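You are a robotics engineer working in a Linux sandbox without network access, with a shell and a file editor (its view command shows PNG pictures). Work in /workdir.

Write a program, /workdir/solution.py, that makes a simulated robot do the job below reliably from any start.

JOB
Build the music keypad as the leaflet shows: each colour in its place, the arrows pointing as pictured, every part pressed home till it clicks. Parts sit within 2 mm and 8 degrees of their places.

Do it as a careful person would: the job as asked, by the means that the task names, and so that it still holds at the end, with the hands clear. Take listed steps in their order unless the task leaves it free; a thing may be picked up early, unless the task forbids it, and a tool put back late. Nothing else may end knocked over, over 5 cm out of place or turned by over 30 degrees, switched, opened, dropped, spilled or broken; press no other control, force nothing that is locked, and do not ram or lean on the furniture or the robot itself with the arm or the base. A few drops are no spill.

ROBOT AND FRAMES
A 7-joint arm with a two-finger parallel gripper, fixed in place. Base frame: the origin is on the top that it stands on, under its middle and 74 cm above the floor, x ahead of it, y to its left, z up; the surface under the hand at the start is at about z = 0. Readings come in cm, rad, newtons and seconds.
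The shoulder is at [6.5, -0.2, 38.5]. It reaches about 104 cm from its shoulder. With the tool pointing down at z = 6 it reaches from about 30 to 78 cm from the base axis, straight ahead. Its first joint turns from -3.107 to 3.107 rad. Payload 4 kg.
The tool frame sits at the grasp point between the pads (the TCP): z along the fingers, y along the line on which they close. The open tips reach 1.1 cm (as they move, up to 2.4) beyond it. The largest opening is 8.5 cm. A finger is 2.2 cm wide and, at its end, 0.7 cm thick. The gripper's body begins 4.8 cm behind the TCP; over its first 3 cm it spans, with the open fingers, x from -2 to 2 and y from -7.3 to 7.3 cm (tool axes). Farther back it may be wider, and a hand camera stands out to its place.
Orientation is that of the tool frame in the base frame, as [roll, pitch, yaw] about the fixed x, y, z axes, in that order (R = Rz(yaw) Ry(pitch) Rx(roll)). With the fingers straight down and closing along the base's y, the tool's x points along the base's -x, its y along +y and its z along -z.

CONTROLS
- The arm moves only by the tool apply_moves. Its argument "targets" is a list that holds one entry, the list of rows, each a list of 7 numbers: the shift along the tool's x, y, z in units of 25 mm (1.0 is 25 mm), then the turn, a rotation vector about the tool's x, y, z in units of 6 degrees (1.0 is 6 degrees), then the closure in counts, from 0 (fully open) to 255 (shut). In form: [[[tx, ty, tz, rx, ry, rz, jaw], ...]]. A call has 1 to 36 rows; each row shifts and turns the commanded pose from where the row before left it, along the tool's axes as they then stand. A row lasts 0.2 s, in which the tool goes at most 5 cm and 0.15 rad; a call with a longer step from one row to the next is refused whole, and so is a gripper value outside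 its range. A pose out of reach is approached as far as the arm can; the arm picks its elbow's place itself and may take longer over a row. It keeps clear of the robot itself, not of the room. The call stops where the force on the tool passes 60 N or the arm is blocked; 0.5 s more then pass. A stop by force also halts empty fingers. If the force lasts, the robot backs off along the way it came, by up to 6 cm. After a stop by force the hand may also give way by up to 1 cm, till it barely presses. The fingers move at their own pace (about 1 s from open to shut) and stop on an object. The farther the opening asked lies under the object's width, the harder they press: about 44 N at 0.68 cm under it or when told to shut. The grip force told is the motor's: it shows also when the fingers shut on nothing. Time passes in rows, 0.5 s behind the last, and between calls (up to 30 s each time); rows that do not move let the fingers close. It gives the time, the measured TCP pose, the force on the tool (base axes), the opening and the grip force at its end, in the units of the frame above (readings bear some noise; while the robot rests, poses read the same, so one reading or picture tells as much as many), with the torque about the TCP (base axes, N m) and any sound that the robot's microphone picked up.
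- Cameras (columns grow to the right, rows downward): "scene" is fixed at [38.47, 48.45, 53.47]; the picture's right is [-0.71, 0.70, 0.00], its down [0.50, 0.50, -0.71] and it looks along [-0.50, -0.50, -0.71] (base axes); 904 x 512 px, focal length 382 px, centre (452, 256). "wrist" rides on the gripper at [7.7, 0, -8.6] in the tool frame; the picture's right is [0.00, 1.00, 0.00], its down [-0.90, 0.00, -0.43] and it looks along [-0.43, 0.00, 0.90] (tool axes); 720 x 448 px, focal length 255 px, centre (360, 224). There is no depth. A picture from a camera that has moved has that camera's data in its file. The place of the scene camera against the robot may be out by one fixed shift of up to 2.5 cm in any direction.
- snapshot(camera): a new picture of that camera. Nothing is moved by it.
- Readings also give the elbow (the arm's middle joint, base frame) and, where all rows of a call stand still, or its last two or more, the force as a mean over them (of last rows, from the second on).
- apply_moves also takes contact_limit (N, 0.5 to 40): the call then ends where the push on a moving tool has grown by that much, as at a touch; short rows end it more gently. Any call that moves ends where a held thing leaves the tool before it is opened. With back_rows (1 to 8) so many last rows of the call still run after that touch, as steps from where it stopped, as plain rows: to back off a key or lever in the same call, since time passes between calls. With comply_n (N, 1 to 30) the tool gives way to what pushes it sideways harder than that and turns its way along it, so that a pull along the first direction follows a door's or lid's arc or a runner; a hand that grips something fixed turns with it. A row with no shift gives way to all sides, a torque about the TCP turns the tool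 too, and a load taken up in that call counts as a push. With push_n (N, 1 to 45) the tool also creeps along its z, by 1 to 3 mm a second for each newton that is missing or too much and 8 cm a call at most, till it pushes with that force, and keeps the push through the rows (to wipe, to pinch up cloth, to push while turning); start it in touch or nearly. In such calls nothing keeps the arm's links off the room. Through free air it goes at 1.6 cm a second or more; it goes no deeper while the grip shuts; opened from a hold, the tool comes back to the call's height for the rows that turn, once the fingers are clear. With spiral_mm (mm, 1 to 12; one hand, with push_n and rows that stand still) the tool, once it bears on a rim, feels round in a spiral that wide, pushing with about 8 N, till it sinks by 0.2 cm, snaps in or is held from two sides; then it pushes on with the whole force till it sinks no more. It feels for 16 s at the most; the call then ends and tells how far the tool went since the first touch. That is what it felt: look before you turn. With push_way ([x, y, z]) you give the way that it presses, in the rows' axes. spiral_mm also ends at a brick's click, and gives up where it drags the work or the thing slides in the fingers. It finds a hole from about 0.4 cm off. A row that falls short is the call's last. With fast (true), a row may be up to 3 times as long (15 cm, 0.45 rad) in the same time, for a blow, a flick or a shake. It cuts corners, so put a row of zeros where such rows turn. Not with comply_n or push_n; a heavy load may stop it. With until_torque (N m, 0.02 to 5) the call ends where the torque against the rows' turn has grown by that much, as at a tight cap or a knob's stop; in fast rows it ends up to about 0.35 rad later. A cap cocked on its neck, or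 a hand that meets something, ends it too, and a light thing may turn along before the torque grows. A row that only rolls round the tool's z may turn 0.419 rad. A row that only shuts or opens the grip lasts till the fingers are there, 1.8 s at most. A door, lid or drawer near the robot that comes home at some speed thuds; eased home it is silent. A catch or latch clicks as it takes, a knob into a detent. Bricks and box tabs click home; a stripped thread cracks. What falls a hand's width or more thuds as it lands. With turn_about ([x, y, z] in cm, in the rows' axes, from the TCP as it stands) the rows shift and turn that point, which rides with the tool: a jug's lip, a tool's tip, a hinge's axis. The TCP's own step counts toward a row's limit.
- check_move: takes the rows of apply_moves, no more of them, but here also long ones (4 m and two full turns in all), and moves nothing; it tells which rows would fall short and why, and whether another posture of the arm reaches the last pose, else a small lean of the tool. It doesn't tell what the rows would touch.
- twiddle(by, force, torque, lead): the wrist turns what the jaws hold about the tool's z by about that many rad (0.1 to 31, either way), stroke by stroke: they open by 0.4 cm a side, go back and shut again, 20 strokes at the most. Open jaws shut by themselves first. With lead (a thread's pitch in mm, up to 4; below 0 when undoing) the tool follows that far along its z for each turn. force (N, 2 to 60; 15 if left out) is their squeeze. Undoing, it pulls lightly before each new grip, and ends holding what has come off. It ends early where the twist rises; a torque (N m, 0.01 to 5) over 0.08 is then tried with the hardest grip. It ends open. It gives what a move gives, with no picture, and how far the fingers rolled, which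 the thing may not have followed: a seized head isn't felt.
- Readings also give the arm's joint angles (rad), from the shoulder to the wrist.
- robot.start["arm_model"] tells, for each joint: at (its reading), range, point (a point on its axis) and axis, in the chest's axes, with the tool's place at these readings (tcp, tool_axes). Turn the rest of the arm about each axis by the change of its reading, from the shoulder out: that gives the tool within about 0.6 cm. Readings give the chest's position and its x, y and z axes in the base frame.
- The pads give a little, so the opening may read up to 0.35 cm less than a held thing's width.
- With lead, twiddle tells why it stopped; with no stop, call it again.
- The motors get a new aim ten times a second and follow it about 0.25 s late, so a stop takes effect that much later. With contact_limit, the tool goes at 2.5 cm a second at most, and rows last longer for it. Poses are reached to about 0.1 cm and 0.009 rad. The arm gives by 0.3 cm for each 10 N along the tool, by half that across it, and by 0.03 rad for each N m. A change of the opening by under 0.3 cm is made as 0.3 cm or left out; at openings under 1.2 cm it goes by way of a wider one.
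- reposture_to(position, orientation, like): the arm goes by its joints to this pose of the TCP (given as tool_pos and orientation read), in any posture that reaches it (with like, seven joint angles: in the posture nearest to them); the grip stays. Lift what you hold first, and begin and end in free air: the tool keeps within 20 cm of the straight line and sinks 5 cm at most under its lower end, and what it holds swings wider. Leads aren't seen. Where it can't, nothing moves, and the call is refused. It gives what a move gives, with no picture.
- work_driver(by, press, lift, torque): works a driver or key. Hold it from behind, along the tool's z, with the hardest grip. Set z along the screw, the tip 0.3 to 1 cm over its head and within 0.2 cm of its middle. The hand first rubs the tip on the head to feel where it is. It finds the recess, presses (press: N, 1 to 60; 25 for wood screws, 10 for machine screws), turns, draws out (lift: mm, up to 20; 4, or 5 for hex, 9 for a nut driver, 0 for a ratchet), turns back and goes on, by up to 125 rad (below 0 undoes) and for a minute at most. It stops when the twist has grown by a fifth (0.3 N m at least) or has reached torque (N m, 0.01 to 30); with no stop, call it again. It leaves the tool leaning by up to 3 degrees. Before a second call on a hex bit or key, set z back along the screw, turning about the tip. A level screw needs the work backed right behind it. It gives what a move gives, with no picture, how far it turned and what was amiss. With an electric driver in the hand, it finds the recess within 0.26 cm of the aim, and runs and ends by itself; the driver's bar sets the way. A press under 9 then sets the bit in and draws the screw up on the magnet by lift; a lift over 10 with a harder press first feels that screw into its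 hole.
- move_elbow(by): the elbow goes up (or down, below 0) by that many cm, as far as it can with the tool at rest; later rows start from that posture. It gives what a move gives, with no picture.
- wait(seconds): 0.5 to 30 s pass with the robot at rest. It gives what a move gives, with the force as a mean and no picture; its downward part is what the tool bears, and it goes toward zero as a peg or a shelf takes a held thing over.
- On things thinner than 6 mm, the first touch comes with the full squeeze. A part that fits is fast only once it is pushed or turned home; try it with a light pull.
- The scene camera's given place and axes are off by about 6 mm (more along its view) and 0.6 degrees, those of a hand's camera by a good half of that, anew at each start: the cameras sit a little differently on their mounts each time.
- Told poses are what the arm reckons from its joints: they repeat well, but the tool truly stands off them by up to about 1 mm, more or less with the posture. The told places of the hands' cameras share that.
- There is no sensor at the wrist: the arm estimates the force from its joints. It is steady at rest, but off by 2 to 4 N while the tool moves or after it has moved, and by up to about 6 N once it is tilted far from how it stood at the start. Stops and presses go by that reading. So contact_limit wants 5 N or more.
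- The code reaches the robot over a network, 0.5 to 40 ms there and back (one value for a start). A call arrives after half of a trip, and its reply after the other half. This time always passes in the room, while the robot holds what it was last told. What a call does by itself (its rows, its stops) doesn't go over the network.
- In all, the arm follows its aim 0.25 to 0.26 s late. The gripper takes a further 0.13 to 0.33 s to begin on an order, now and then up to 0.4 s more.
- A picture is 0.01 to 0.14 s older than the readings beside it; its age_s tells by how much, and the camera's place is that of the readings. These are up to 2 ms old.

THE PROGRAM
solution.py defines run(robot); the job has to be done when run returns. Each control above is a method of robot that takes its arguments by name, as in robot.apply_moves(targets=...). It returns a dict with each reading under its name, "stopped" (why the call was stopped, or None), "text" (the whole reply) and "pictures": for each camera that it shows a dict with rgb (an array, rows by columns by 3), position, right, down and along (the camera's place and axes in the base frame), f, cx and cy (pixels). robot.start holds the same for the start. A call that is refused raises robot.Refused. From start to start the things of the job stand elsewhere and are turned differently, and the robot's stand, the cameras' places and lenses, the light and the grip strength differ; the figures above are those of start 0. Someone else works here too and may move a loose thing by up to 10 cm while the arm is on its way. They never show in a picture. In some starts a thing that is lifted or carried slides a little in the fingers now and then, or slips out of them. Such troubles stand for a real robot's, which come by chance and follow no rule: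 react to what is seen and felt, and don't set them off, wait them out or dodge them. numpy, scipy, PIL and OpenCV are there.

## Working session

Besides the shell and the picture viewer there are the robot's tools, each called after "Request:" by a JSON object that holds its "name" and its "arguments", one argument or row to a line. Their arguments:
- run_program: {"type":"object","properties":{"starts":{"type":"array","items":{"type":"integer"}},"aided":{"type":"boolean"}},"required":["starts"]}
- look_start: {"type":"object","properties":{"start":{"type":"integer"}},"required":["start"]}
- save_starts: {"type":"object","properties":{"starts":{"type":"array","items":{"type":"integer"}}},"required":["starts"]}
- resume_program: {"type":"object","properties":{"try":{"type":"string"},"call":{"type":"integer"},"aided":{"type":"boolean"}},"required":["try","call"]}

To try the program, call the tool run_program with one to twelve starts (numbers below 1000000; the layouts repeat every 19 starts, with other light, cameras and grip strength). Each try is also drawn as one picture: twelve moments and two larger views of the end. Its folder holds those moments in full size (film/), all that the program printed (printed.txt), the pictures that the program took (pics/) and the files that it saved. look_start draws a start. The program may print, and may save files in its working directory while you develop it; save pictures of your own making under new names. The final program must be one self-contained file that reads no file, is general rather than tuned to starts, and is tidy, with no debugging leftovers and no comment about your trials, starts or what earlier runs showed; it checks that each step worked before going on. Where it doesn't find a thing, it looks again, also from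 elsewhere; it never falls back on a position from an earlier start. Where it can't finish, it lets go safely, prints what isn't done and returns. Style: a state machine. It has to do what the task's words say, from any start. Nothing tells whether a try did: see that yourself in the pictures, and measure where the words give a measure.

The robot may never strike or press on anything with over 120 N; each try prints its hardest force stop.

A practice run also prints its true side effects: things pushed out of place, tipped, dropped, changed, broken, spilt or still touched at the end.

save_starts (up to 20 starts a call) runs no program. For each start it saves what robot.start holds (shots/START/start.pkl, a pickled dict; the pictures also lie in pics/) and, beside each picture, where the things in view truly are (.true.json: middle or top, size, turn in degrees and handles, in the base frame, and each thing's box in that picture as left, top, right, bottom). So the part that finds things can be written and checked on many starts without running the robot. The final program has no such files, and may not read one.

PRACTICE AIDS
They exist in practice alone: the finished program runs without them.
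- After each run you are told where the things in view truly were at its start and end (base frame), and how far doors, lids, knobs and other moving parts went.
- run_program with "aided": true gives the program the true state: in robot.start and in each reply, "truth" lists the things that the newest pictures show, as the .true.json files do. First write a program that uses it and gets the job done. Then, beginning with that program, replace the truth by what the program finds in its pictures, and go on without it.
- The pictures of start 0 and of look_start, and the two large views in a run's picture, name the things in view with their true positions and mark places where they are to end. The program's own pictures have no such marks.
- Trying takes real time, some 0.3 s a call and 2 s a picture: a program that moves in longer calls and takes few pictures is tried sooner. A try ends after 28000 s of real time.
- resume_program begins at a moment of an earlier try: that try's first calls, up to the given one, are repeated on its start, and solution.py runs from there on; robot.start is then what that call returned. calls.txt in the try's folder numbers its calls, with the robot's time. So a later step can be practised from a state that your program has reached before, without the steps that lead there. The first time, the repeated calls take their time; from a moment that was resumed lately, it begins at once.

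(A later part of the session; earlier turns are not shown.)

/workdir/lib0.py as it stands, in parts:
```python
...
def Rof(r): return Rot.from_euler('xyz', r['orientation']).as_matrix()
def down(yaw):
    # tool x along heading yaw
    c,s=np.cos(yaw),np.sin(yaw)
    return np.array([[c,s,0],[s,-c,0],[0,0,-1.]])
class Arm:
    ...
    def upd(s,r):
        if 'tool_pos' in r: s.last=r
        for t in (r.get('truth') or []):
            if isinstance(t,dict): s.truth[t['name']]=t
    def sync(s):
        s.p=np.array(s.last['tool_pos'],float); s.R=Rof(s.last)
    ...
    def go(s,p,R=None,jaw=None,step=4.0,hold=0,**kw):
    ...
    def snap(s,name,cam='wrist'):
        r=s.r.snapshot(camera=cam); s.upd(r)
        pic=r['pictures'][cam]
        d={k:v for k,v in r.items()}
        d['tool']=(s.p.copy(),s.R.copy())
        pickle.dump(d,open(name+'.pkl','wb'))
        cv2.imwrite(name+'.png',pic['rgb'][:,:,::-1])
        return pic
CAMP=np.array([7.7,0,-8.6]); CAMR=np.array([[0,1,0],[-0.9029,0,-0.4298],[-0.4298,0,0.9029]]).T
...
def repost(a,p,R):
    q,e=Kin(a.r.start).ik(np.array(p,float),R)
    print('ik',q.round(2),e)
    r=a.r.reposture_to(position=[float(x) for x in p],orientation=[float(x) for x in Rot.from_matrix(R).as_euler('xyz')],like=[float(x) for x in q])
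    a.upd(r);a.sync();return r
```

View /workdir/v/a.png

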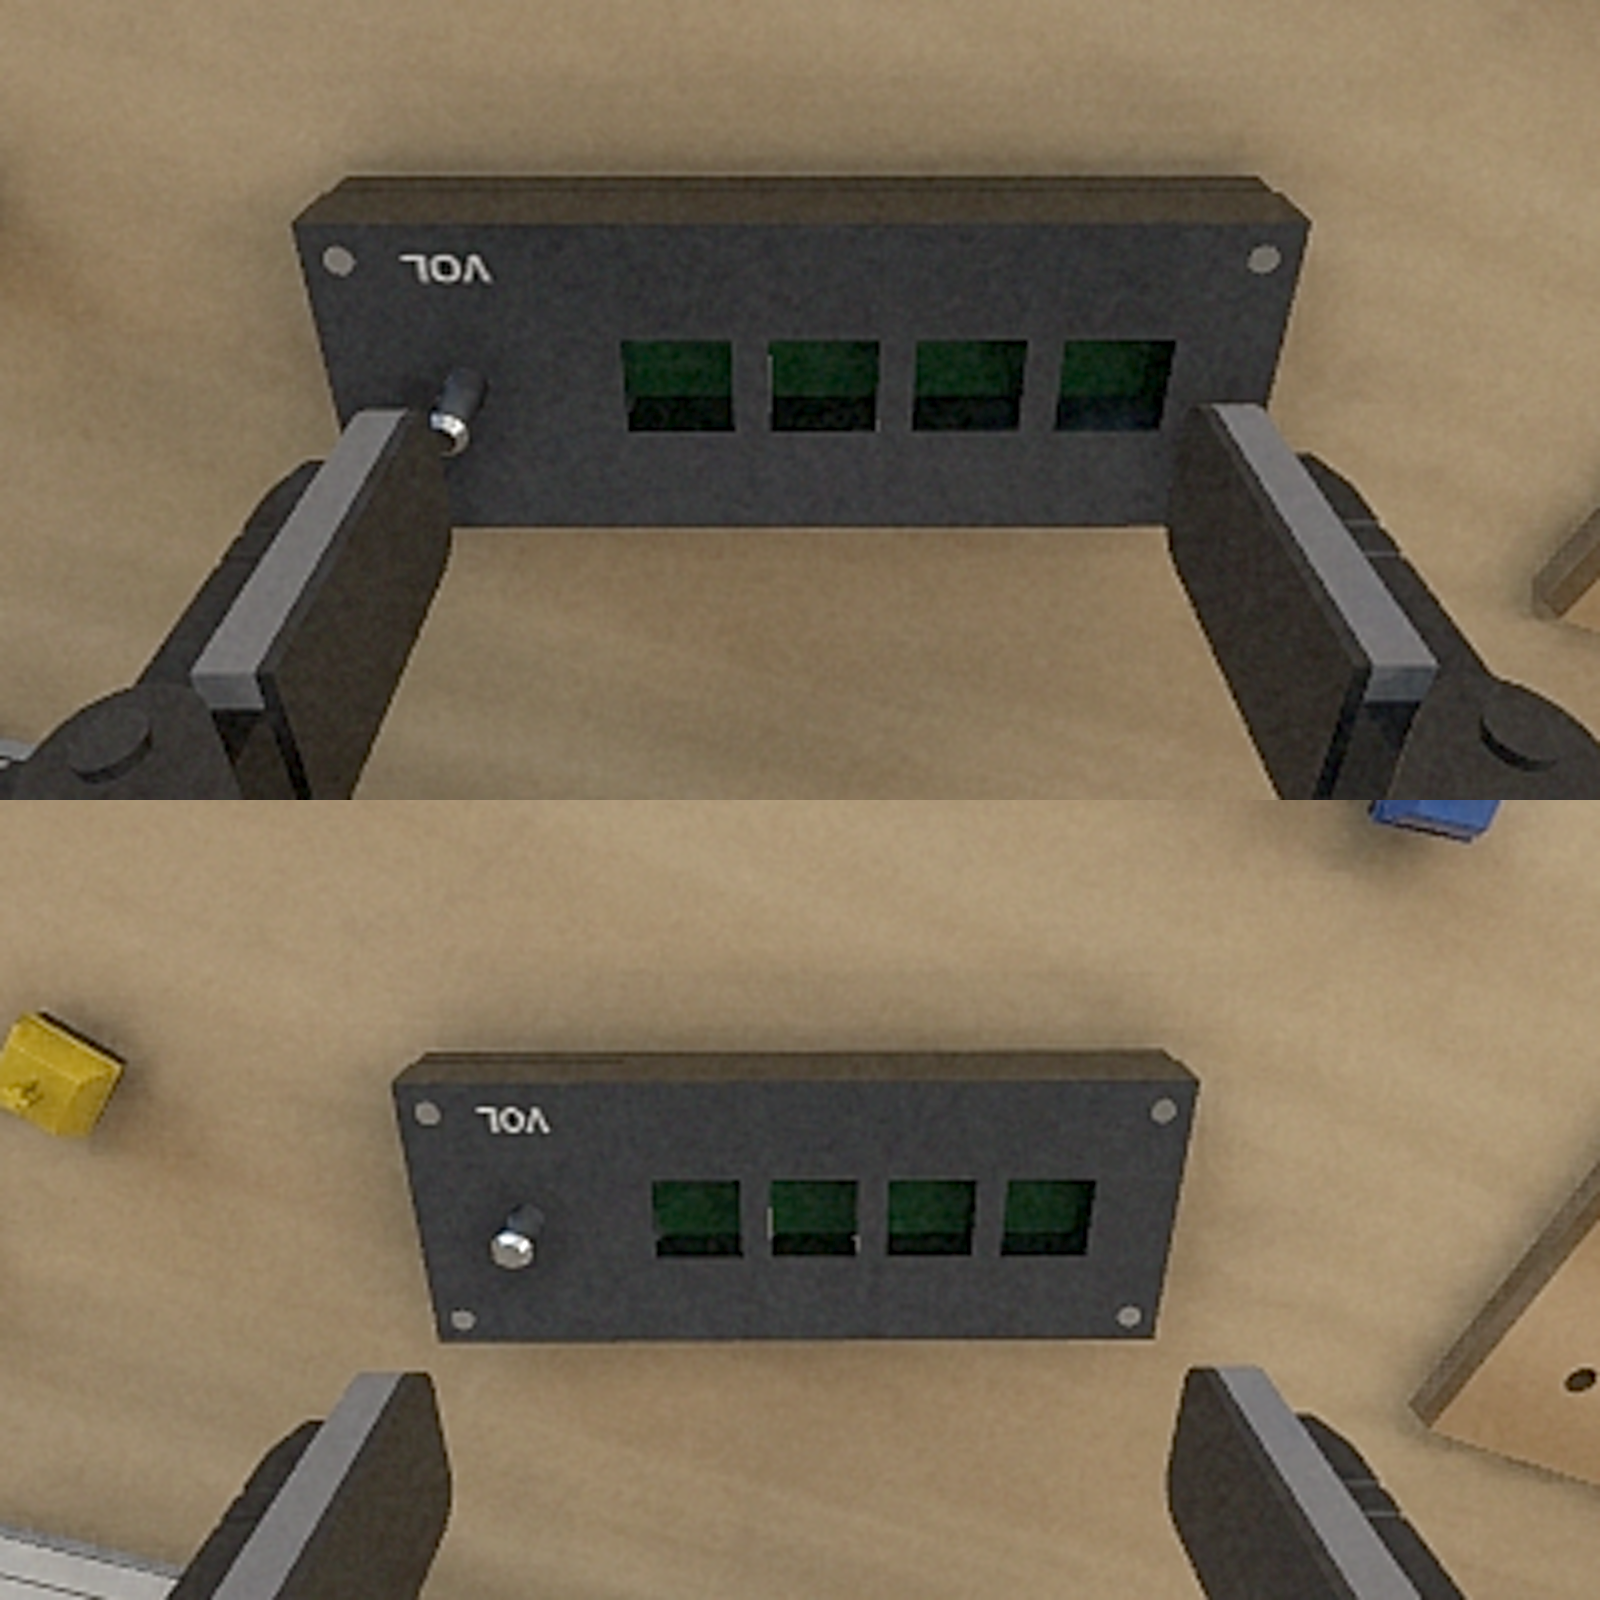

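View /workdir/v/b.png

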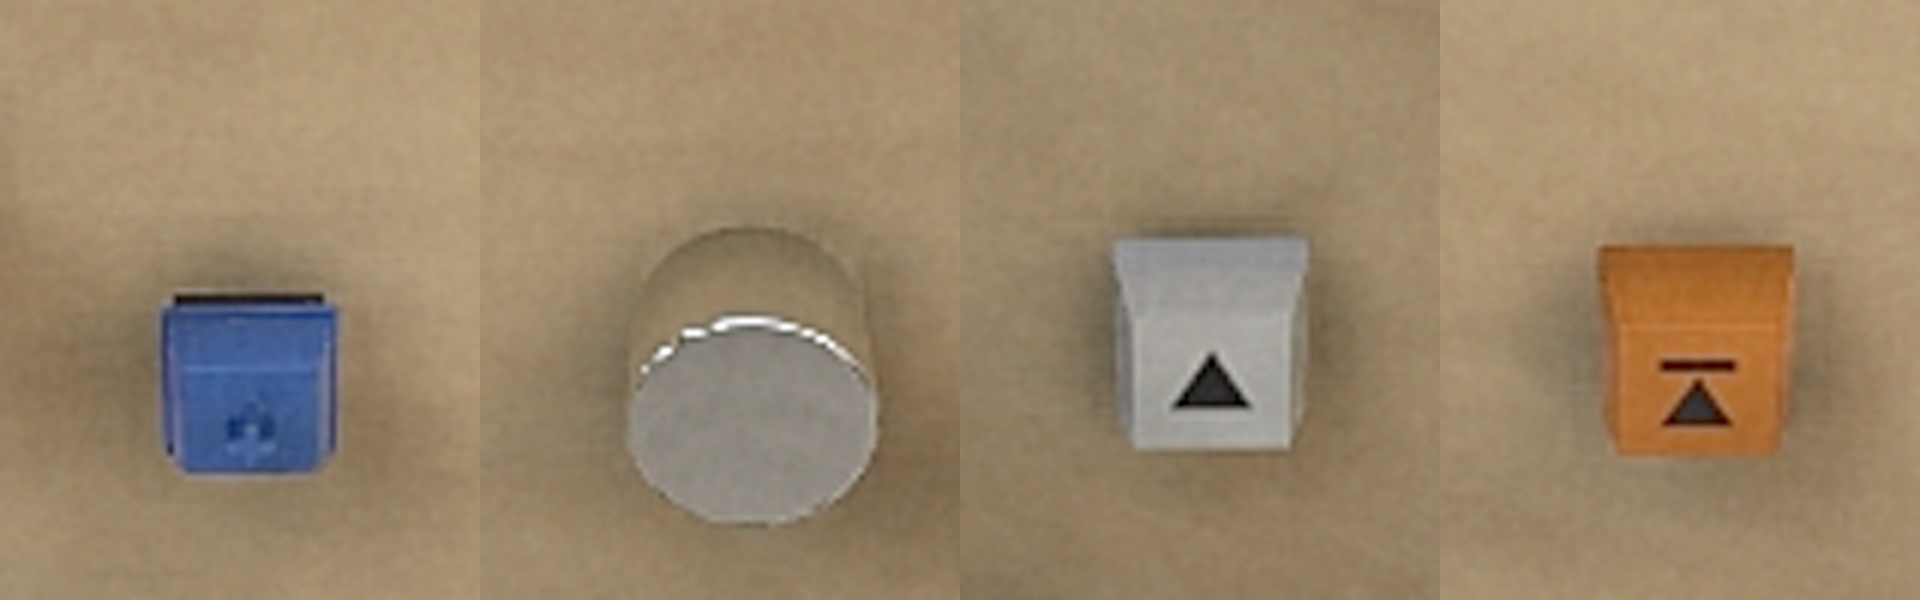

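View /workdir/runs/004_start7/film.png

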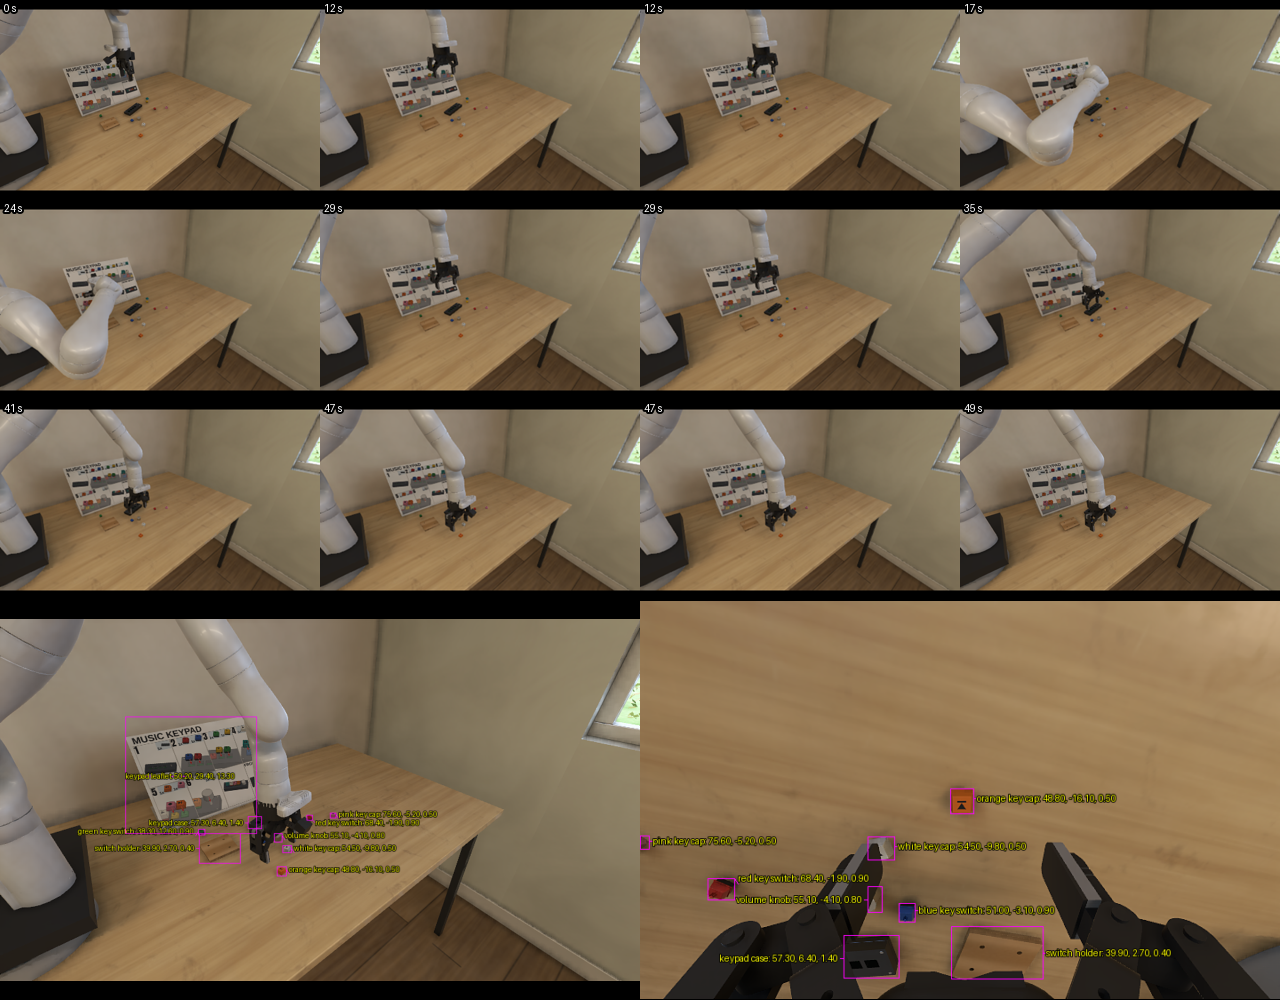

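```bash
cd /workdir; cat > t1.py <<'E'
def tilted(h,t):
    return down(h)@Rot.from_rotvec([0,t,0]).as_matrix()
def run(robot):
    a=Arm(robot)
    r=repost(a,[52,0,28],down(-np.pi/2))
    C=np.array([57.3,6.4,0])
    k=0
    for h in (21-90,21,21+60,21-150):
        a.go(C+[0,0,12],down(np.radians(h)))
        for z in (12,7):
            a.go(C+[0,0,z],down(np.radians(h)),hold=2); a.snap('case%d'%k);k+=1
    a.go(C+[0,0,12],down(np.radians(21)))
    a.go(C+[0,0,6],down(np.radians(21)))
    def show(t): print(t,a.last['t'],a.last['tool_pos'],a.last['orientation'],a.last['contact_force'])
    show('arr')
    for d in [0,0,0.02,0.02,0.02,0.05,0.05,-0.02,-0.02,-0.05,-0.05,-0.1,0.1,0.3,-0.3]:
        r=robot.apply_moves(targets=[[[d/2.5,0,0,0,0,0,0]]]);a.upd(r);show('x%+.2f'%d)
    r=robot.wait(seconds=1);a.upd(r);show('wait')
    for d in [0.02,0.02,0.05,-0.02,-0.02,-0.05,-0.1,0.1]:
        r=robot.apply_moves(targets=[[[0,d/2.5,0,0,0,0,0]]]);a.upd(r);show('y%+.2f'%d)
    a.go(C+[0,0,12],down(np.radians(-60)))
    for nm,c,hs in[('red',[68.4,-1.9],(67-180,67-90)),('orange',[48.8,-16.1],(-75,15)),('knob',[55.1,-4.1],(-20,))]:
      for j,h in enumerate(hs):
        c=np.array([c[0],c[1],0.])
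        a.go(c+[0,0,12],down(np.radians(h)))
        for t in (-25,0,25,45):
            R=tilted(np.radians(h),-np.radians(t))
            print(t,(R@CAMP).round(1))
            # object in front of the camera
            p=c+[0,0,1]-R@np.array([3.2,0,1.5])
            p[2]=max(p[2],4.5)
            if t==45: p=c+[0,0,4.5]+R[:,0]*[1,1,0]*-3
            a.go(p,R,hold=1);a.snap('%s%d_%d'%(nm,j,t)); show(nm)
        a.go(c+[0,0,12],down(np.radians(h)))
    a.go([45,-20,20],down(-1.0));
    for j in (0,60,120,160,180,200,220,240,255):
        a.go([45,-20,20],down(-1.0),jaw=j,hold=5); print(j,a.last['grip_width'],a.last['grip_force']); a.snap('jaw%d'%j)
E
cat lib0.py t1.py > solution.py
```

```text
(no output)
```

Request:
{"name": "run_program", "arguments": {
  "starts": [7],
  "aided": true
}}

```text
start 7: the program ran to its end; ended at 87 s after 117 calls; force stops 0; side effects: none; picture: runs/005_start7/film.png
truly, at the start (base frame, cm): keypad case middle [57.3, 6.4, 1.4], turned 21.0 degrees; blue key switch middle [51.0, -3.1, 0.9], turned 99.0 degrees; teal key cap middle [72.3, 12.6, 0.5], turned -179.0 degrees; red key switch middle [68.4, -1.9, 0.9], turned 67.0 degrees; white key cap middle [54.5, -9.8, 0.5], turned -62.0 degrees; yellow key switch middle [69.2, 8.6, 0.9], turned -107.0 degrees; pink key cap middle [75.6, -5.2, 0.5], turned 46.0 degrees; green key switch middle [38.3, 12.6, 0.9], turned 83.0 degrees; orange key cap middle [48.8, -16.1, 0.5], turned -75.0 degrees; volume knob middle [55.1, -4.1, 0.8], turned -68.0 degrees; switch holder middle [39.9, 2.7, 0.4], turned 0.0 degrees; keypad leaflet middle [50.2, 29.4, 13.3], turned 0.0 degrees
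truly, at the end (base frame, cm): keypad case middle [57.3, 6.4, 1.4], turned 21.0 degrees; blue key switch middle [51.0, -3.1, 0.9], turned 99.0 degrees; teal key cap middle [72.3, 12.6, 0.5], turned -179.0 degrees; red key switch middle [68.4, -1.9, 0.9], turned 67.0 degrees; white key cap middle [54.5, -9.8, 0.5], turned -62.0 degrees; yellow key switch middle [69.2, 8.6, 0.9], turned -107.0 degrees; pink key cap middle [75.6, -5.2, 0.5], turned 46.0 degrees; green key switch middle [38.3, 12.6, 0.9], turned 83.0 degrees; orange key cap middle [48.8, -16.1, 0.5], turned -75.0 degrees; volume knob middle [55.1, -4.1, 0.8], turned -68.0 degrees; switch holder middle [39.9, 2.7, 0.4], turned 0.0 degrees; keypad leaflet middle [50.2, 29.4, 13.3], turned 0.0 degrees
, -2.152] [1.6, 0.0, 0.7]
y+0.02 48.5 [57.26, 6.32, 7.08] [3.142, -0.002, -2.152] [1.6, -0.1, 0.7]
y+0.05 49.2 [57.18, 6.39, 7.09] [3.142, -0.002, -2.152] [1.6, -0.1, 0.5]
y-0.02 49.9 [57.19, 6.38, 7.1] [3.142, -0.002, -2.152] [1.6, -0.1, 0.5]
y-0.02 50.6 [57.18, 6.38, 7.1] [3.142, -0.002, -2.152] [1.7, -0.1, 0.4]
y-0.05 51.3 [57.27, 6.34, 7.08] [3.142, -0.002, -2.152] [1.6, -0.1, 0.3]
y-0.10 52.0 [57.36, 6.3, 7.11] [3.14, -0.002, -2.152] [1.5, -0.7, -0.2]
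y+0.10 52.7 [57.26, 6.36, 7.12] [3.142, -0.002, -2.152] [1.7, -0.9, 0.1]
-25 [-1.3 -3.1 11. ]
red 54.8 [57.41, 6.25, 7.21] [3.142, -0.002, -2.152] [1.2, -0.5, -0.8]
0 [-3.  -7.1  8.6]
red 55.6 [57.41, 6.24, 7.21] [3.142, -0.002, -2.152] [1.2, -0.4, -0.8]
25 [-4.1 -9.8  4.5]
red 56.3 [57.41, 6.24, 7.21] [3.142, -0.002, -2.152] [1.2, -0.5, -0.8]
45 [ -4.5 -10.6   0.6]
red 57.1 [57.41, 6.25, 7.21] [3.142, -0.002, -2.152] [1.1, -0.5, -0.8]
-25 [ 3.1 -1.3 11. ]
red 59.2 [57.41, 6.25, 7.21] [3.142, -0.002, -2.152] [1.2, -0.5, -0.8]
0 [ 7.1 -3.   8.6]
red 60.0 [57.41, 6.24, 7.21] [3.142, -0.002, -2.152] [1.2, -0.5, -0.8]
25 [ 9.8 -4.1  4.5]
red 60.7 [57.41, 6.25, 7.21] [3.142, -0.002, -2.152] [1.2, -0.5, -0.8]
45 [10.6 -4.5  0.6]
red 61.5 [57.41, 6.24, 7.21] [3.142, -0.002, -2.152] [1.2, -0.5, -0.8]
-25 [ 0.9 -3.2 11. ]
orange 63.6 [57.29, 6.02, 7.18] [3.142, -0.002, -2.152] [1.2, -0.6, -0.5]
0 [ 2.  -7.4  8.6]
orange 64.4 [57.2, 5.77, 7.1] [-3.133, -0.002, -2.152] [0.1, 0.1, -1.2]
25 [  2.7 -10.3   4.5]
orange 65.1 [57.21, 5.74, 7.12] [-3.133, -0.003, -2.152] [0.0, 0.2, -1.3]
45 [  3.  -11.1   0.6]
orange 65.8 [57.21, 5.75, 7.11] [-3.133, -0.003, -2.152] [0.0, 0.1, -1.3]
-25 [ 3.2  0.9 11. ]
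orange 68.0 [57.17, 5.49, 7.16] [-3.133, -0.003, -2.152] [0.2, 0.3, -1.0]
0 [7.4 2.  8.6]
orange 68.7 [57.17, 5.48, 7.16] [-3.133, -0.003, -2.152] [0.1, 0.3, -1.0]
25 [10.3  2.7  4.5]
orange 69.5 [57.17, 5.48, 7.16] [-3.133, -0.003, -2.152] [0.1, 0.3, -1.0]
45 [11.1  3.   0.6]
orange 70.2 [57.17, 5.48, 7.16] [-3.133, -0.003, -2.152] [0.2, 0.3, -1.0]
-25 [ 3.1 -1.1 11. ]
knob 72.4 [57.17, 5.48, 7.16] [-3.133, -0.003, -2.152] [0.2, 0.3, -1.0]
0 [ 7.2 -2.6  8.6]
knob 73.1 [57.17, 5.49, 7.16] [-3.133, -0.003, -2.152] [0.2, 0.4, -1.0]
25 [10.  -3.6  4.5]
knob 73.8 [57.17, 5.48, 7.16] [-3.133, -0.003, -2.152] [0.2, 0.4, -0.9]
45 [10.8 -3.9  0.6]
knob 74.6 [57.17, 5.49, 7.16] [-3.133, -0.003, -2.152] [0.3, 0.3, -1.0]
0 8.51 0.0
60 6.51 0.0
120 4.53 0.0
160 3.24 0.2
180 2.53 0.0
200 1.84 0.1
220 1.13 0.1
240 0.44 0.1
255 0.0 23.5
```

```bash
cd /workdir; cat runs/005*/printed.txt
```

```text
ik [-0.    0.48  0.    1.66  0.    1.01 -1.57] 1.1176510010169762e-15
arr 35.0 [57.33, 6.41, 7.12] [3.142, -0.002, -2.152] [1.4, -0.4, 0.9]
x+0.00 35.7 [57.33, 6.41, 7.13] [3.142, -0.002, -2.152] [1.3, -0.4, 0.9]
x+0.00 36.4 [57.33, 6.41, 7.12] [3.142, -0.002, -2.152] [1.3, -0.4, 0.9]
x+0.02 37.1 [57.33, 6.41, 7.12] [3.142, -0.002, -2.152] [1.4, -0.4, 0.9]
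x+0.02 37.8 [57.27, 6.32, 7.13] [3.142, -0.002, -2.152] [1.5, -0.3, 0.8]
x+0.02 38.5 [57.28, 6.33, 7.13] [3.142, -0.002, -2.152] [1.5, -0.3, 0.8]
x+0.05 39.2 [57.27, 6.33, 7.13] [3.142, -0.002, -2.152] [1.5, -0.3, 0.8]
x+0.05 39.9 [57.2, 6.23, 7.1] [3.142, -0.002, -2.152] [1.5, -0.1, 0.6]
x-0.02 40.6 [57.2, 6.24, 7.11] [3.142, -0.002, -2.152] [1.5, -0.1, 0.6]
x-0.02 41.4 [57.2, 6.24, 7.1] [3.142, -0.002, -2.152] [1.5, -0.1, 0.7]
x-0.05 42.0 [57.26, 6.34, 7.1] [3.142, -0.002, -2.152] [1.2, -0.5, 0.9]
x-0.05 42.8 [57.26, 6.33, 7.1] [3.142, -0.002, -2.152] [1.2, -0.5, 0.9]
x-0.10 43.5 [57.34, 6.41, 7.12] [3.142, -0.002, -2.152] [0.8, -0.9, 0.9]
x+0.10 44.2 [57.34, 6.4, 7.12] [3.142, -0.002, -2.152] [0.7, -0.9, 0.9]
x+0.30 44.9 [57.07, 6.14, 7.09] [3.142, -0.002, -2.152] [1.5, 0.1, 0.5]
x-0.30 45.6 [57.27, 6.33, 7.08] [3.142, -0.002, -2.152] [1.5, 0.0, 0.7]
wait 47.1 [57.26, 6.32, 7.08] [3.142, -0.002, -2.152] [1.5, -0.1, 0.7]
y+0.02 47.8 [57.26, 6.32, 7.08] [3.142, -0.002, -2.152] [1.6, 0.0, 0.7]
y+0.02 48.5 [57.26, 6.32, 7.08] [3.142, -0.002, -2.152] [1.6, -0.1, 0.7]
y+0.05 49.2 [57.18, 6.39, 7.09] [3.142, -0.002, -2.152] [1.6, -0.1, 0.5]
y-0.02 49.9 [57.19, 6.38, 7.1] [3.142, -0.002, -2.152] [1.6, -0.1, 0.5]
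y-0.02 50.6 [57.18, 6.38, 7.1] [3.142, -0.002, -2.152] [1.7, -0.1, 0.4]
y-0.05 51.3 [57.27, 6.34, 7.08] [3.142, -0.002, -2.152] [1.6, -0.1, 0.3]
y-0.10 52.0 [57.36, 6.3, 7.11] [3.14, -0.002, -2.152] [1.5, -0.7, -0.2]
y+0.10 52.7 [57.26, 6.36, 7.12] [3.142, -0.002, -2.152] [1.7, -0.9, 0.1]
-25 [-1.3 -3.1 11. ]
red 54.8 [57.41, 6.25, 7.21] [3.142, -0.002, -2.152] [1.2, -0.5, -0.8]
0 [-3.  -7.1  8.6]
red 55.6 [57.41, 6.24, 7.21] [3.142, -0.002, -2.152] [1.2, -0.4, -0.8]
25 [-4.1 -9.8  4.5]
red 56.3 [57.41, 6.24, 7.21] [3.142, -0.002, -2.152] [1.2, -0.5, -0.8]
45 [ -4.5 -10.6   0.6]
red 57.1 [57.41, 6.25, 7.21] [3.142, -0.002, -2.152] [1.1, -0.5, -0.8]
-25 [ 3.1 -1.3 11. ]
red 59.2 [57.41, 6.25, 7.21] [3.142, -0.002, -2.152] [1.2, -0.5, -0.8]
0 [ 7.1 -3.   8.6]
red 60.0 [57.41, 6.24, 7.21] [3.142, -0.002, -2.152] [1.2, -0.5, -0.8]
25 [ 9.8 -4.1  4.5]
red 60.7 [57.41, 6.25, 7.21] [3.142, -0.002, -2.152] [1.2, -0.5, -0.8]
45 [10.6 -4.5  0.6]
red 61.5 [57.41, 6.24, 7.21] [3.142, -0.002, -2.152] [1.2, -0.5, -0.8]
-25 [ 0.9 -3.2 11. ]
orange 63.6 [57.29, 6.02, 7.18] [3.142, -0.002, -2.152] [1.2, -0.6, -0.5]
0 [ 2.  -7.4  8.6]
orange 64.4 [57.2, 5.77, 7.1] [-3.133, -0.002, -2.152] [0.1, 0.1, -1.2]
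25 [  2.7 -10.3   4.5]
orange 65.1 [57.21, 5.74, 7.12] [-3.133, -0.003, -2.152] [0.0, 0.2, -1.3]
45 [  3.  -11.1   0.6]
orange 65.8 [57.21, 5.75, 7.11] [-3.133, -0.003, -2.152] [0.0, 0.1, -1.3]
-25 [ 3.2  0.9 11. ]
orange 68.0 [57.17, 5.49, 7.16] [-3.133, -0.003, -2.152] [0.2, 0.3, -1.0]
0 [7.4 2.  8.6]
orange 68.7 [57.17, 5.48, 7.16] [-3.133, -0.003, -2.152] [0.1, 0.3, -1.0]
25 [10.3  2.7  4.5]
orange 69.5 [57.17, 5.48, 7.16] [-3.133, -0.003, -2.152] [0.1, 0.3, -1.0]
45 [11.1  3.   0.6]
orange 70.2 [57.17, 5.48, 7.16] [-3.133, -0.003, -2.152] [0.2, 0.3, -1.0]
-25 [ 3.1 -1.1 11. ]
knob 72.4 [57.17, 5.48, 7.16] [-3.133, -0.003, -2.152] [0.2, 0.3, -1.0]
0 [ 7.2 -2.6  8.6]
knob 73.1 [57.17, 5.49, 7.16] [-3.133, -0.003, -2.152] [0.2, 0.4, -1.0]
25 [10.  -3.6  4.5]
knob 73.8 [57.17, 5.48, 7.16] [-3.133, -0.003, -2.152] [0.2, 0.4, -0.9]
45 [10.8 -3.9  0.6]
knob 74.6 [57.17, 5.49, 7.16] [-3.133, -0.003, -2.152] [0.3, 0.3, -1.0]
0 8.51 0.0
60 6.51 0.0
120 4.53 0.0
160 3.24 0.2
180 2.53 0.0
200 1.84 0.1
220 1.13 0.1
240 0.44 0.1
255 0.0 23.5
```

```bash
cd /workdir/runs/005_start7; head -40 calls.txt; python3 -c "
import pickle,numpy as np
for k in range(8):
    d=pickle.load(open(f'case{k}.pkl','rb')); print(d['tool'][0],np.degrees(np.arctan2(d['tool'][1][1,0],d['tool'][1][0,0])))
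print(d.keys(),d['text'])
"
```

```text
1 12.3 s reposture_to
2 13.8 s apply_moves
3 14.9 s apply_moves
4 14.9 s snapshot
5 16.3 s apply_moves
6 16.3 s snapshot
7 19.2 s apply_moves
8 20.3 s apply_moves
9 20.4 s snapshot
10 21.7 s apply_moves
11 21.7 s snapshot
12 23.8 s apply_moves
13 24.9 s apply_moves
14 24.9 s snapshot
15 26.3 s apply_moves
16 26.3 s snapshot
17 30.6 s apply_moves
18 31.7 s apply_moves
19 31.7 s snapshot
20 33.1 s apply_moves
21 33.1 s snapshot
22 34.3 s apply_moves
23 35.0 s apply_moves
24 35.7 s apply_moves
25 36.4 s apply_moves
26 37.1 s apply_moves
27 37.8 s apply_moves
28 38.5 s apply_moves
29 39.2 s apply_moves
30 39.9 s apply_moves
31 40.6 s apply_moves
32 41.4 s apply_moves
33 42.0 s apply_moves
34 42.8 s apply_moves
35 43.5 s apply_moves
36 44.2 s apply_moves
37 44.9 s apply_moves
38 45.6 s apply_moves
39 47.1 s wait
40 47.8 s apply_moves
[57.26  6.46 12.04] -69.32789321082961
[57.31  6.36  6.97] -68.81223119521187
[57.28  6.36 11.99] 21.02755108130121
[57.25  6.42  7.01] 21.02755108130121
[57.29  6.39 11.99] 81.24541534955073
[57.3   6.45  7.04] 81.07352801101149
[57.3   6.41 12.  ] -128.91550390443524
[57.26  6.39  6.92] -128.80091234540907
dict_keys(['stopped', 'text', 'taken', 'truth', 'pictures', 'tool']) taken
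```

View /workdir/runs/005_start7/film.png

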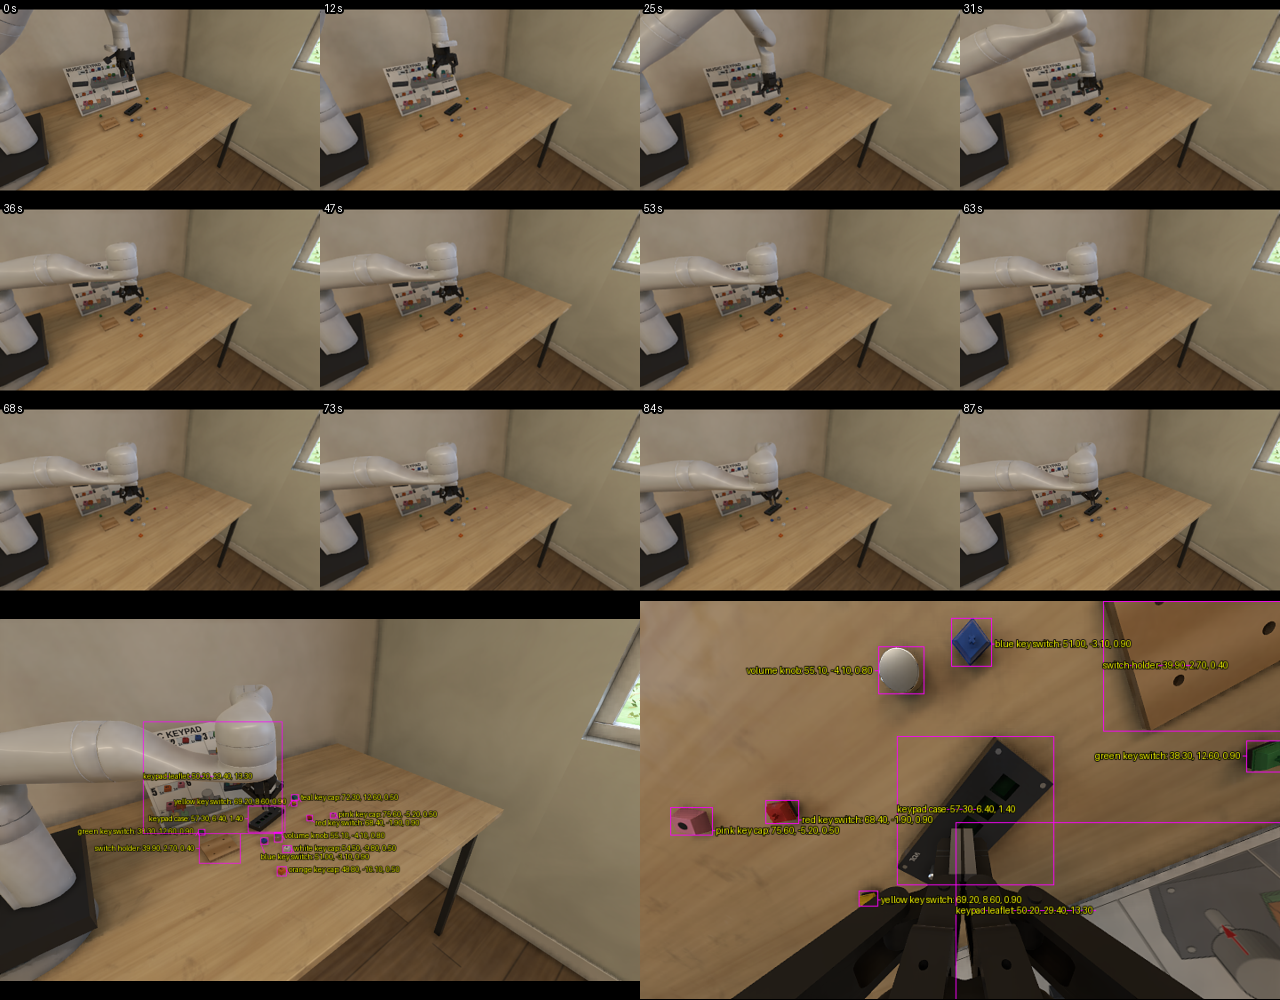

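```bash
cd /workdir; cat > t1.py <<'E'
def tilted(h,t):
    return down(h)@Rot.from_rotvec([0,t,0]).as_matrix()
def run(robot):
    a=Arm(robot)
    r=repost(a,[52,0,28],down(-0.5))
    P=np.array([52,0,28.]);R=down(-0.5)
    def show(t):
        e=np.array(a.last['tool_pos'])-P; rv=Rot.from_matrix(Rof(a.last)@R.T).as_rotvec()
        print(t,a.last['t'],e.round(2),rv.round(3),a.last['contact_force'],a.last['joint angles'])
    def mv(p,R1=None,step=4,hold=0,tag='',**kw):
        nonlocal P,R
        R1=R if R1 is None else R1
        rows=a.rows(p,R1,step,p0=P,R0=R)+[[0]*6+[a.jaw]]*hold
        a.upd(robot.apply_moves(targets=[rows],**kw));P=np.array(p,float);R=R1;show(tag)
    show('rep')
    rng=np.random.default_rng(0)
    C=np.array([50,-8,10.])
    mv(C,tag='far')
    for i in range(10): mv(C+rng.uniform(-4,4,3),down(rng.uniform(-1,0)),tag='big')
    for i in range(6): mv(C+rng.uniform(-4,4,3),down(rng.uniform(-1,0)),tag='bighold',hold=4)
    mv(C)
    for i in range(12): mv(P+rng.uniform(-.3,.3,3),tag='small')
    for i in range(30): mv(P+[0.02,0,0],tag='x.02')
    for i in range(12): mv(P+[0,0,-0.15],tag='z.15')
    for i in range(6): mv(P+[0,0,(-1)**i*1.],step=0.1,tag='zslow')
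    for i in range(6): mv(P+[0,0,(-1)**i*1.],step=0.25,tag='zlim',contact_limit=10)
    for i in range(12): mv(P,R@Rot.from_rotvec([0,0,0.002]).as_matrix(),tag='rz.002')
    a.sync()
    a.go([60,-4,14],down(np.radians(-60)))
    for nm,c,hs in[('red',[68.4,-1.9],(67-180,67-90)),('orange',[48.8,-16.1],(-75,15)),('knob',[55.1,-4.1],(-20,))]:
      for j,h in enumerate(hs):
        c=np.array([c[0],c[1],0.])
        a.go(c+[0,0,12],down(np.radians(h)))
        repost(a,c+[0,0,12],down(np.radians(h)))
        for t in (-25,0,25,45):
            R=tilted(np.radians(h),-np.radians(t))
            p=c+[0,0,1]-R@np.array([3.2,0,1.5])
            p[2]=max(p[2],4.5)
            if t==45: p=c+[0,0,4.5]+R[:,0]*[1,1,0]*-3
            a.go(p,R,hold=1);a.snap('%s%d_%d'%(nm,j,t)); P=p; show(nm)
        a.go(c+[0,0,12],down(np.radians(h)))
    a.go([45,-20,20],down(-1.0));
    repost(a,[45,-20,20],down(-1.0))
    for j in (0,60,120,160,180,200,220,240,255):
        a.go([45,-20,20],down(-1.0),jaw=j,hold=5); print(j,a.last['grip_width'],a.last['grip_force']); a.snap('jaw%d'%j)
E
cat lib0.py t1.py > solution.py
```

```text
(no output)
```

Request:
{"name": "run_program", "arguments": {
  "starts": [7]
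}}

```text
start 7: the program ran to its end; ended at 186 s after 173 calls; force stops 0; side effects: none; picture: runs/006_start7/film.png
truly, at the start (base frame, cm): keypad case middle [57.3, 6.4, 1.4], turned 21.0 degrees; blue key switch middle [51.0, -3.1, 0.9], turned 99.0 degrees; teal key cap middle [72.3, 12.6, 0.5], turned -179.0 degrees; red key switch middle [68.4, -1.9, 0.9], turned 67.0 degrees; white key cap middle [54.5, -9.8, 0.5], turned -62.0 degrees; yellow key switch middle [69.2, 8.6, 0.9], turned -107.0 degrees; pink key cap middle [75.6, -5.2, 0.5], turned 46.0 degrees; green key switch middle [38.3, 12.6, 0.9], turned 83.0 degrees; orange key cap middle [48.8, -16.1, 0.5], turned -75.0 degrees; volume knob middle [55.1, -4.1, 0.8], turned -68.0 degrees; switch holder middle [39.9, 2.7, 0.4], turned 0.0 degrees; keypad leaflet middle [50.2, 29.4, 13.3], turned 0.0 degrees
truly, at the end (base frame, cm): keypad case middle [57.3, 6.4, 1.4], turned 21.0 degrees; blue key switch middle [51.0, -3.1, 0.9], turned 99.0 degrees; teal key cap middle [72.3, 12.6, 0.5], turned -179.0 degrees; red key switch middle [68.4, -1.9, 0.9], turned 67.0 degrees; white key cap middle [54.5, -9.8, 0.5], turned -62.0 degrees; yellow key switch middle [69.2, 8.6, 0.9], turned -107.0 degrees; pink key cap middle [75.6, -5.2, 0.5], turned 46.0 degrees; green key switch middle [38.3, 12.6, 0.9], turned 83.0 degrees; orange key cap middle [48.8, -16.1, 0.5], turned -75.0 degrees; volume knob middle [55.1, -4.1, 0.8], turned -68.0 degrees; switch holder middle [39.9, 2.7, 0.4], turned 0.0 degrees
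.9, -0.6] [-0.654, 1.36, -0.621, 1.253, -0.293, 0.672, -1.25]
ik [-0.03  1.03  0.    1.12  0.    0.99 -0.37] 1.1718478627575433e-15
red 126.0 [-0.01 -0.04  0.01] [-0.005  0.003  0.001] [1.0, -0.5, -0.6] [0.276, 1.004, 0.276, 1.759, 0.077, 0.024, -0.644]
red 127.6 [-0.03  0.01 -0.02] [-0.002 -0.001  0.001] [2.5, 0.9, 0.9] [-0.035, 1.094, -0.045, 1.271, 0.059, 0.777, -0.428]
red 129.4 [0.06 0.04 0.01] [ 0.004  0.002 -0.   ] [0.1, -1.1, 0.7] [-0.099, 1.548, -0.11, 0.251, -0.031, 1.759, -0.326]
red 130.4 [-0.18  0.07 -0.02] [-0.123 -0.299 -0.001] [0.9, -0.8, 1.9] [-0.093, 1.641, -0.094, 0.042, -0.052, 1.899, -0.33]
ik [-0.36  0.75  0.    1.82  0.    0.58 -0.95] 1.0372333139535986e-15
orange 137.2 [-0.02 -0.03  0.07] [ 0.004 -0.003  0.002] [1.1, -1.0, 0.4] [0.354, 0.99, 0.515, 2.079, -0.017, 0.047, -1.365]
orange 138.7 [ 0.07 -0.01 -0.02] [-0.002 -0.     0.004] [1.8, 1.2, -0.2] [-0.314, 0.895, -0.019, 1.883, 0.049, 0.363, -1.049]
orange 140.3 [-0.01 -0.02 -0.04] [-0.005 -0.002 -0.005] [0.6, 0.5, -0.6] [-0.716, 1.082, -0.314, 1.546, -0.035, 0.845, -0.766]
orange 141.6 [-0.05  0.04  0.04] [ 0.003 -0.     0.004] [0.9, -0.2, -0.5] [-0.822, 1.312, -0.389, 1.204, -0.113, 1.283, -0.644]
ik [-0.36  0.75  0.    1.82  0.    0.58  0.62] 1.6052406657150623e-15
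orange 150.5 [-0.03  0.04 -0.01] [-0.001 -0.    -0.002] [0.9, 0.2, 0.5] [-0.962, 0.986, -0.419, 2.208, 0.089, -0.251, 0.932]
orange 152.0 [ 0.05  0.04 -0.01] [ 0.001  0.    -0.002] [3.0, -0.3, -0.5] [-0.382, 0.887, 0.035, 1.913, -0.08, 0.344, 0.738]
orange 153.6 [-0.05 -0.04 -0.01] [-0.    -0.    -0.002] [0.4, 0.3, 0.0] [-0.112, 1.084, 0.241, 1.47, 0.002, 0.984, 0.527]
orange 154.9 [-0.   -0.05  0.04] [-0.002  0.003  0.005] [1.7, -0.3, 1.1] [-0.051, 1.333, 0.293, 1.047, 0.059, 1.489, 0.466]
ik [-0.09  0.8   0.    1.69  0.    0.66 -0.26] 1.2901568125593884e-15
knob 161.7 [-0.02 -0.02 -0.04] [0.003 0.007 0.001] [1.1, -0.4, 0.1] [0.192, 0.923, 0.204, 2.22, -0.054, -0.384, -0.394]
knob 163.2 [0.02 0.02 0.01] [-0.003 -0.004  0.002] [0.2, -0.2, 0.0] [-0.073, 0.913, -0.012, 1.812, 0.035, 0.412, -0.314]
knob 164.8 [ 0.01 -0.09  0.  ] [0.004 0.002 0.004] [0.7, 0.8, 1.5] [-0.18, 1.159, -0.089, 1.237, -0.016, 1.178, -0.209]
knob 166.2 [-0.1   0.11 -0.03] [-0.004  0.001 -0.003] [-0.7, -0.9, -0.3] [-0.187, 1.464, -0.094, 0.668, -0.056, 1.78, -0.206]
ik [-0.48  0.56  0.    1.83  0.    0.75 -0.52] 6.771171977631423e-16
0 8.51 0.1
60 6.51 0.0
120 4.53 0.1
160 3.24 0.0
180 2.53 0.0
200 1.84 0.0
220 1.13 0.1
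240 0.44 0.0
255 0.0 23.3
```

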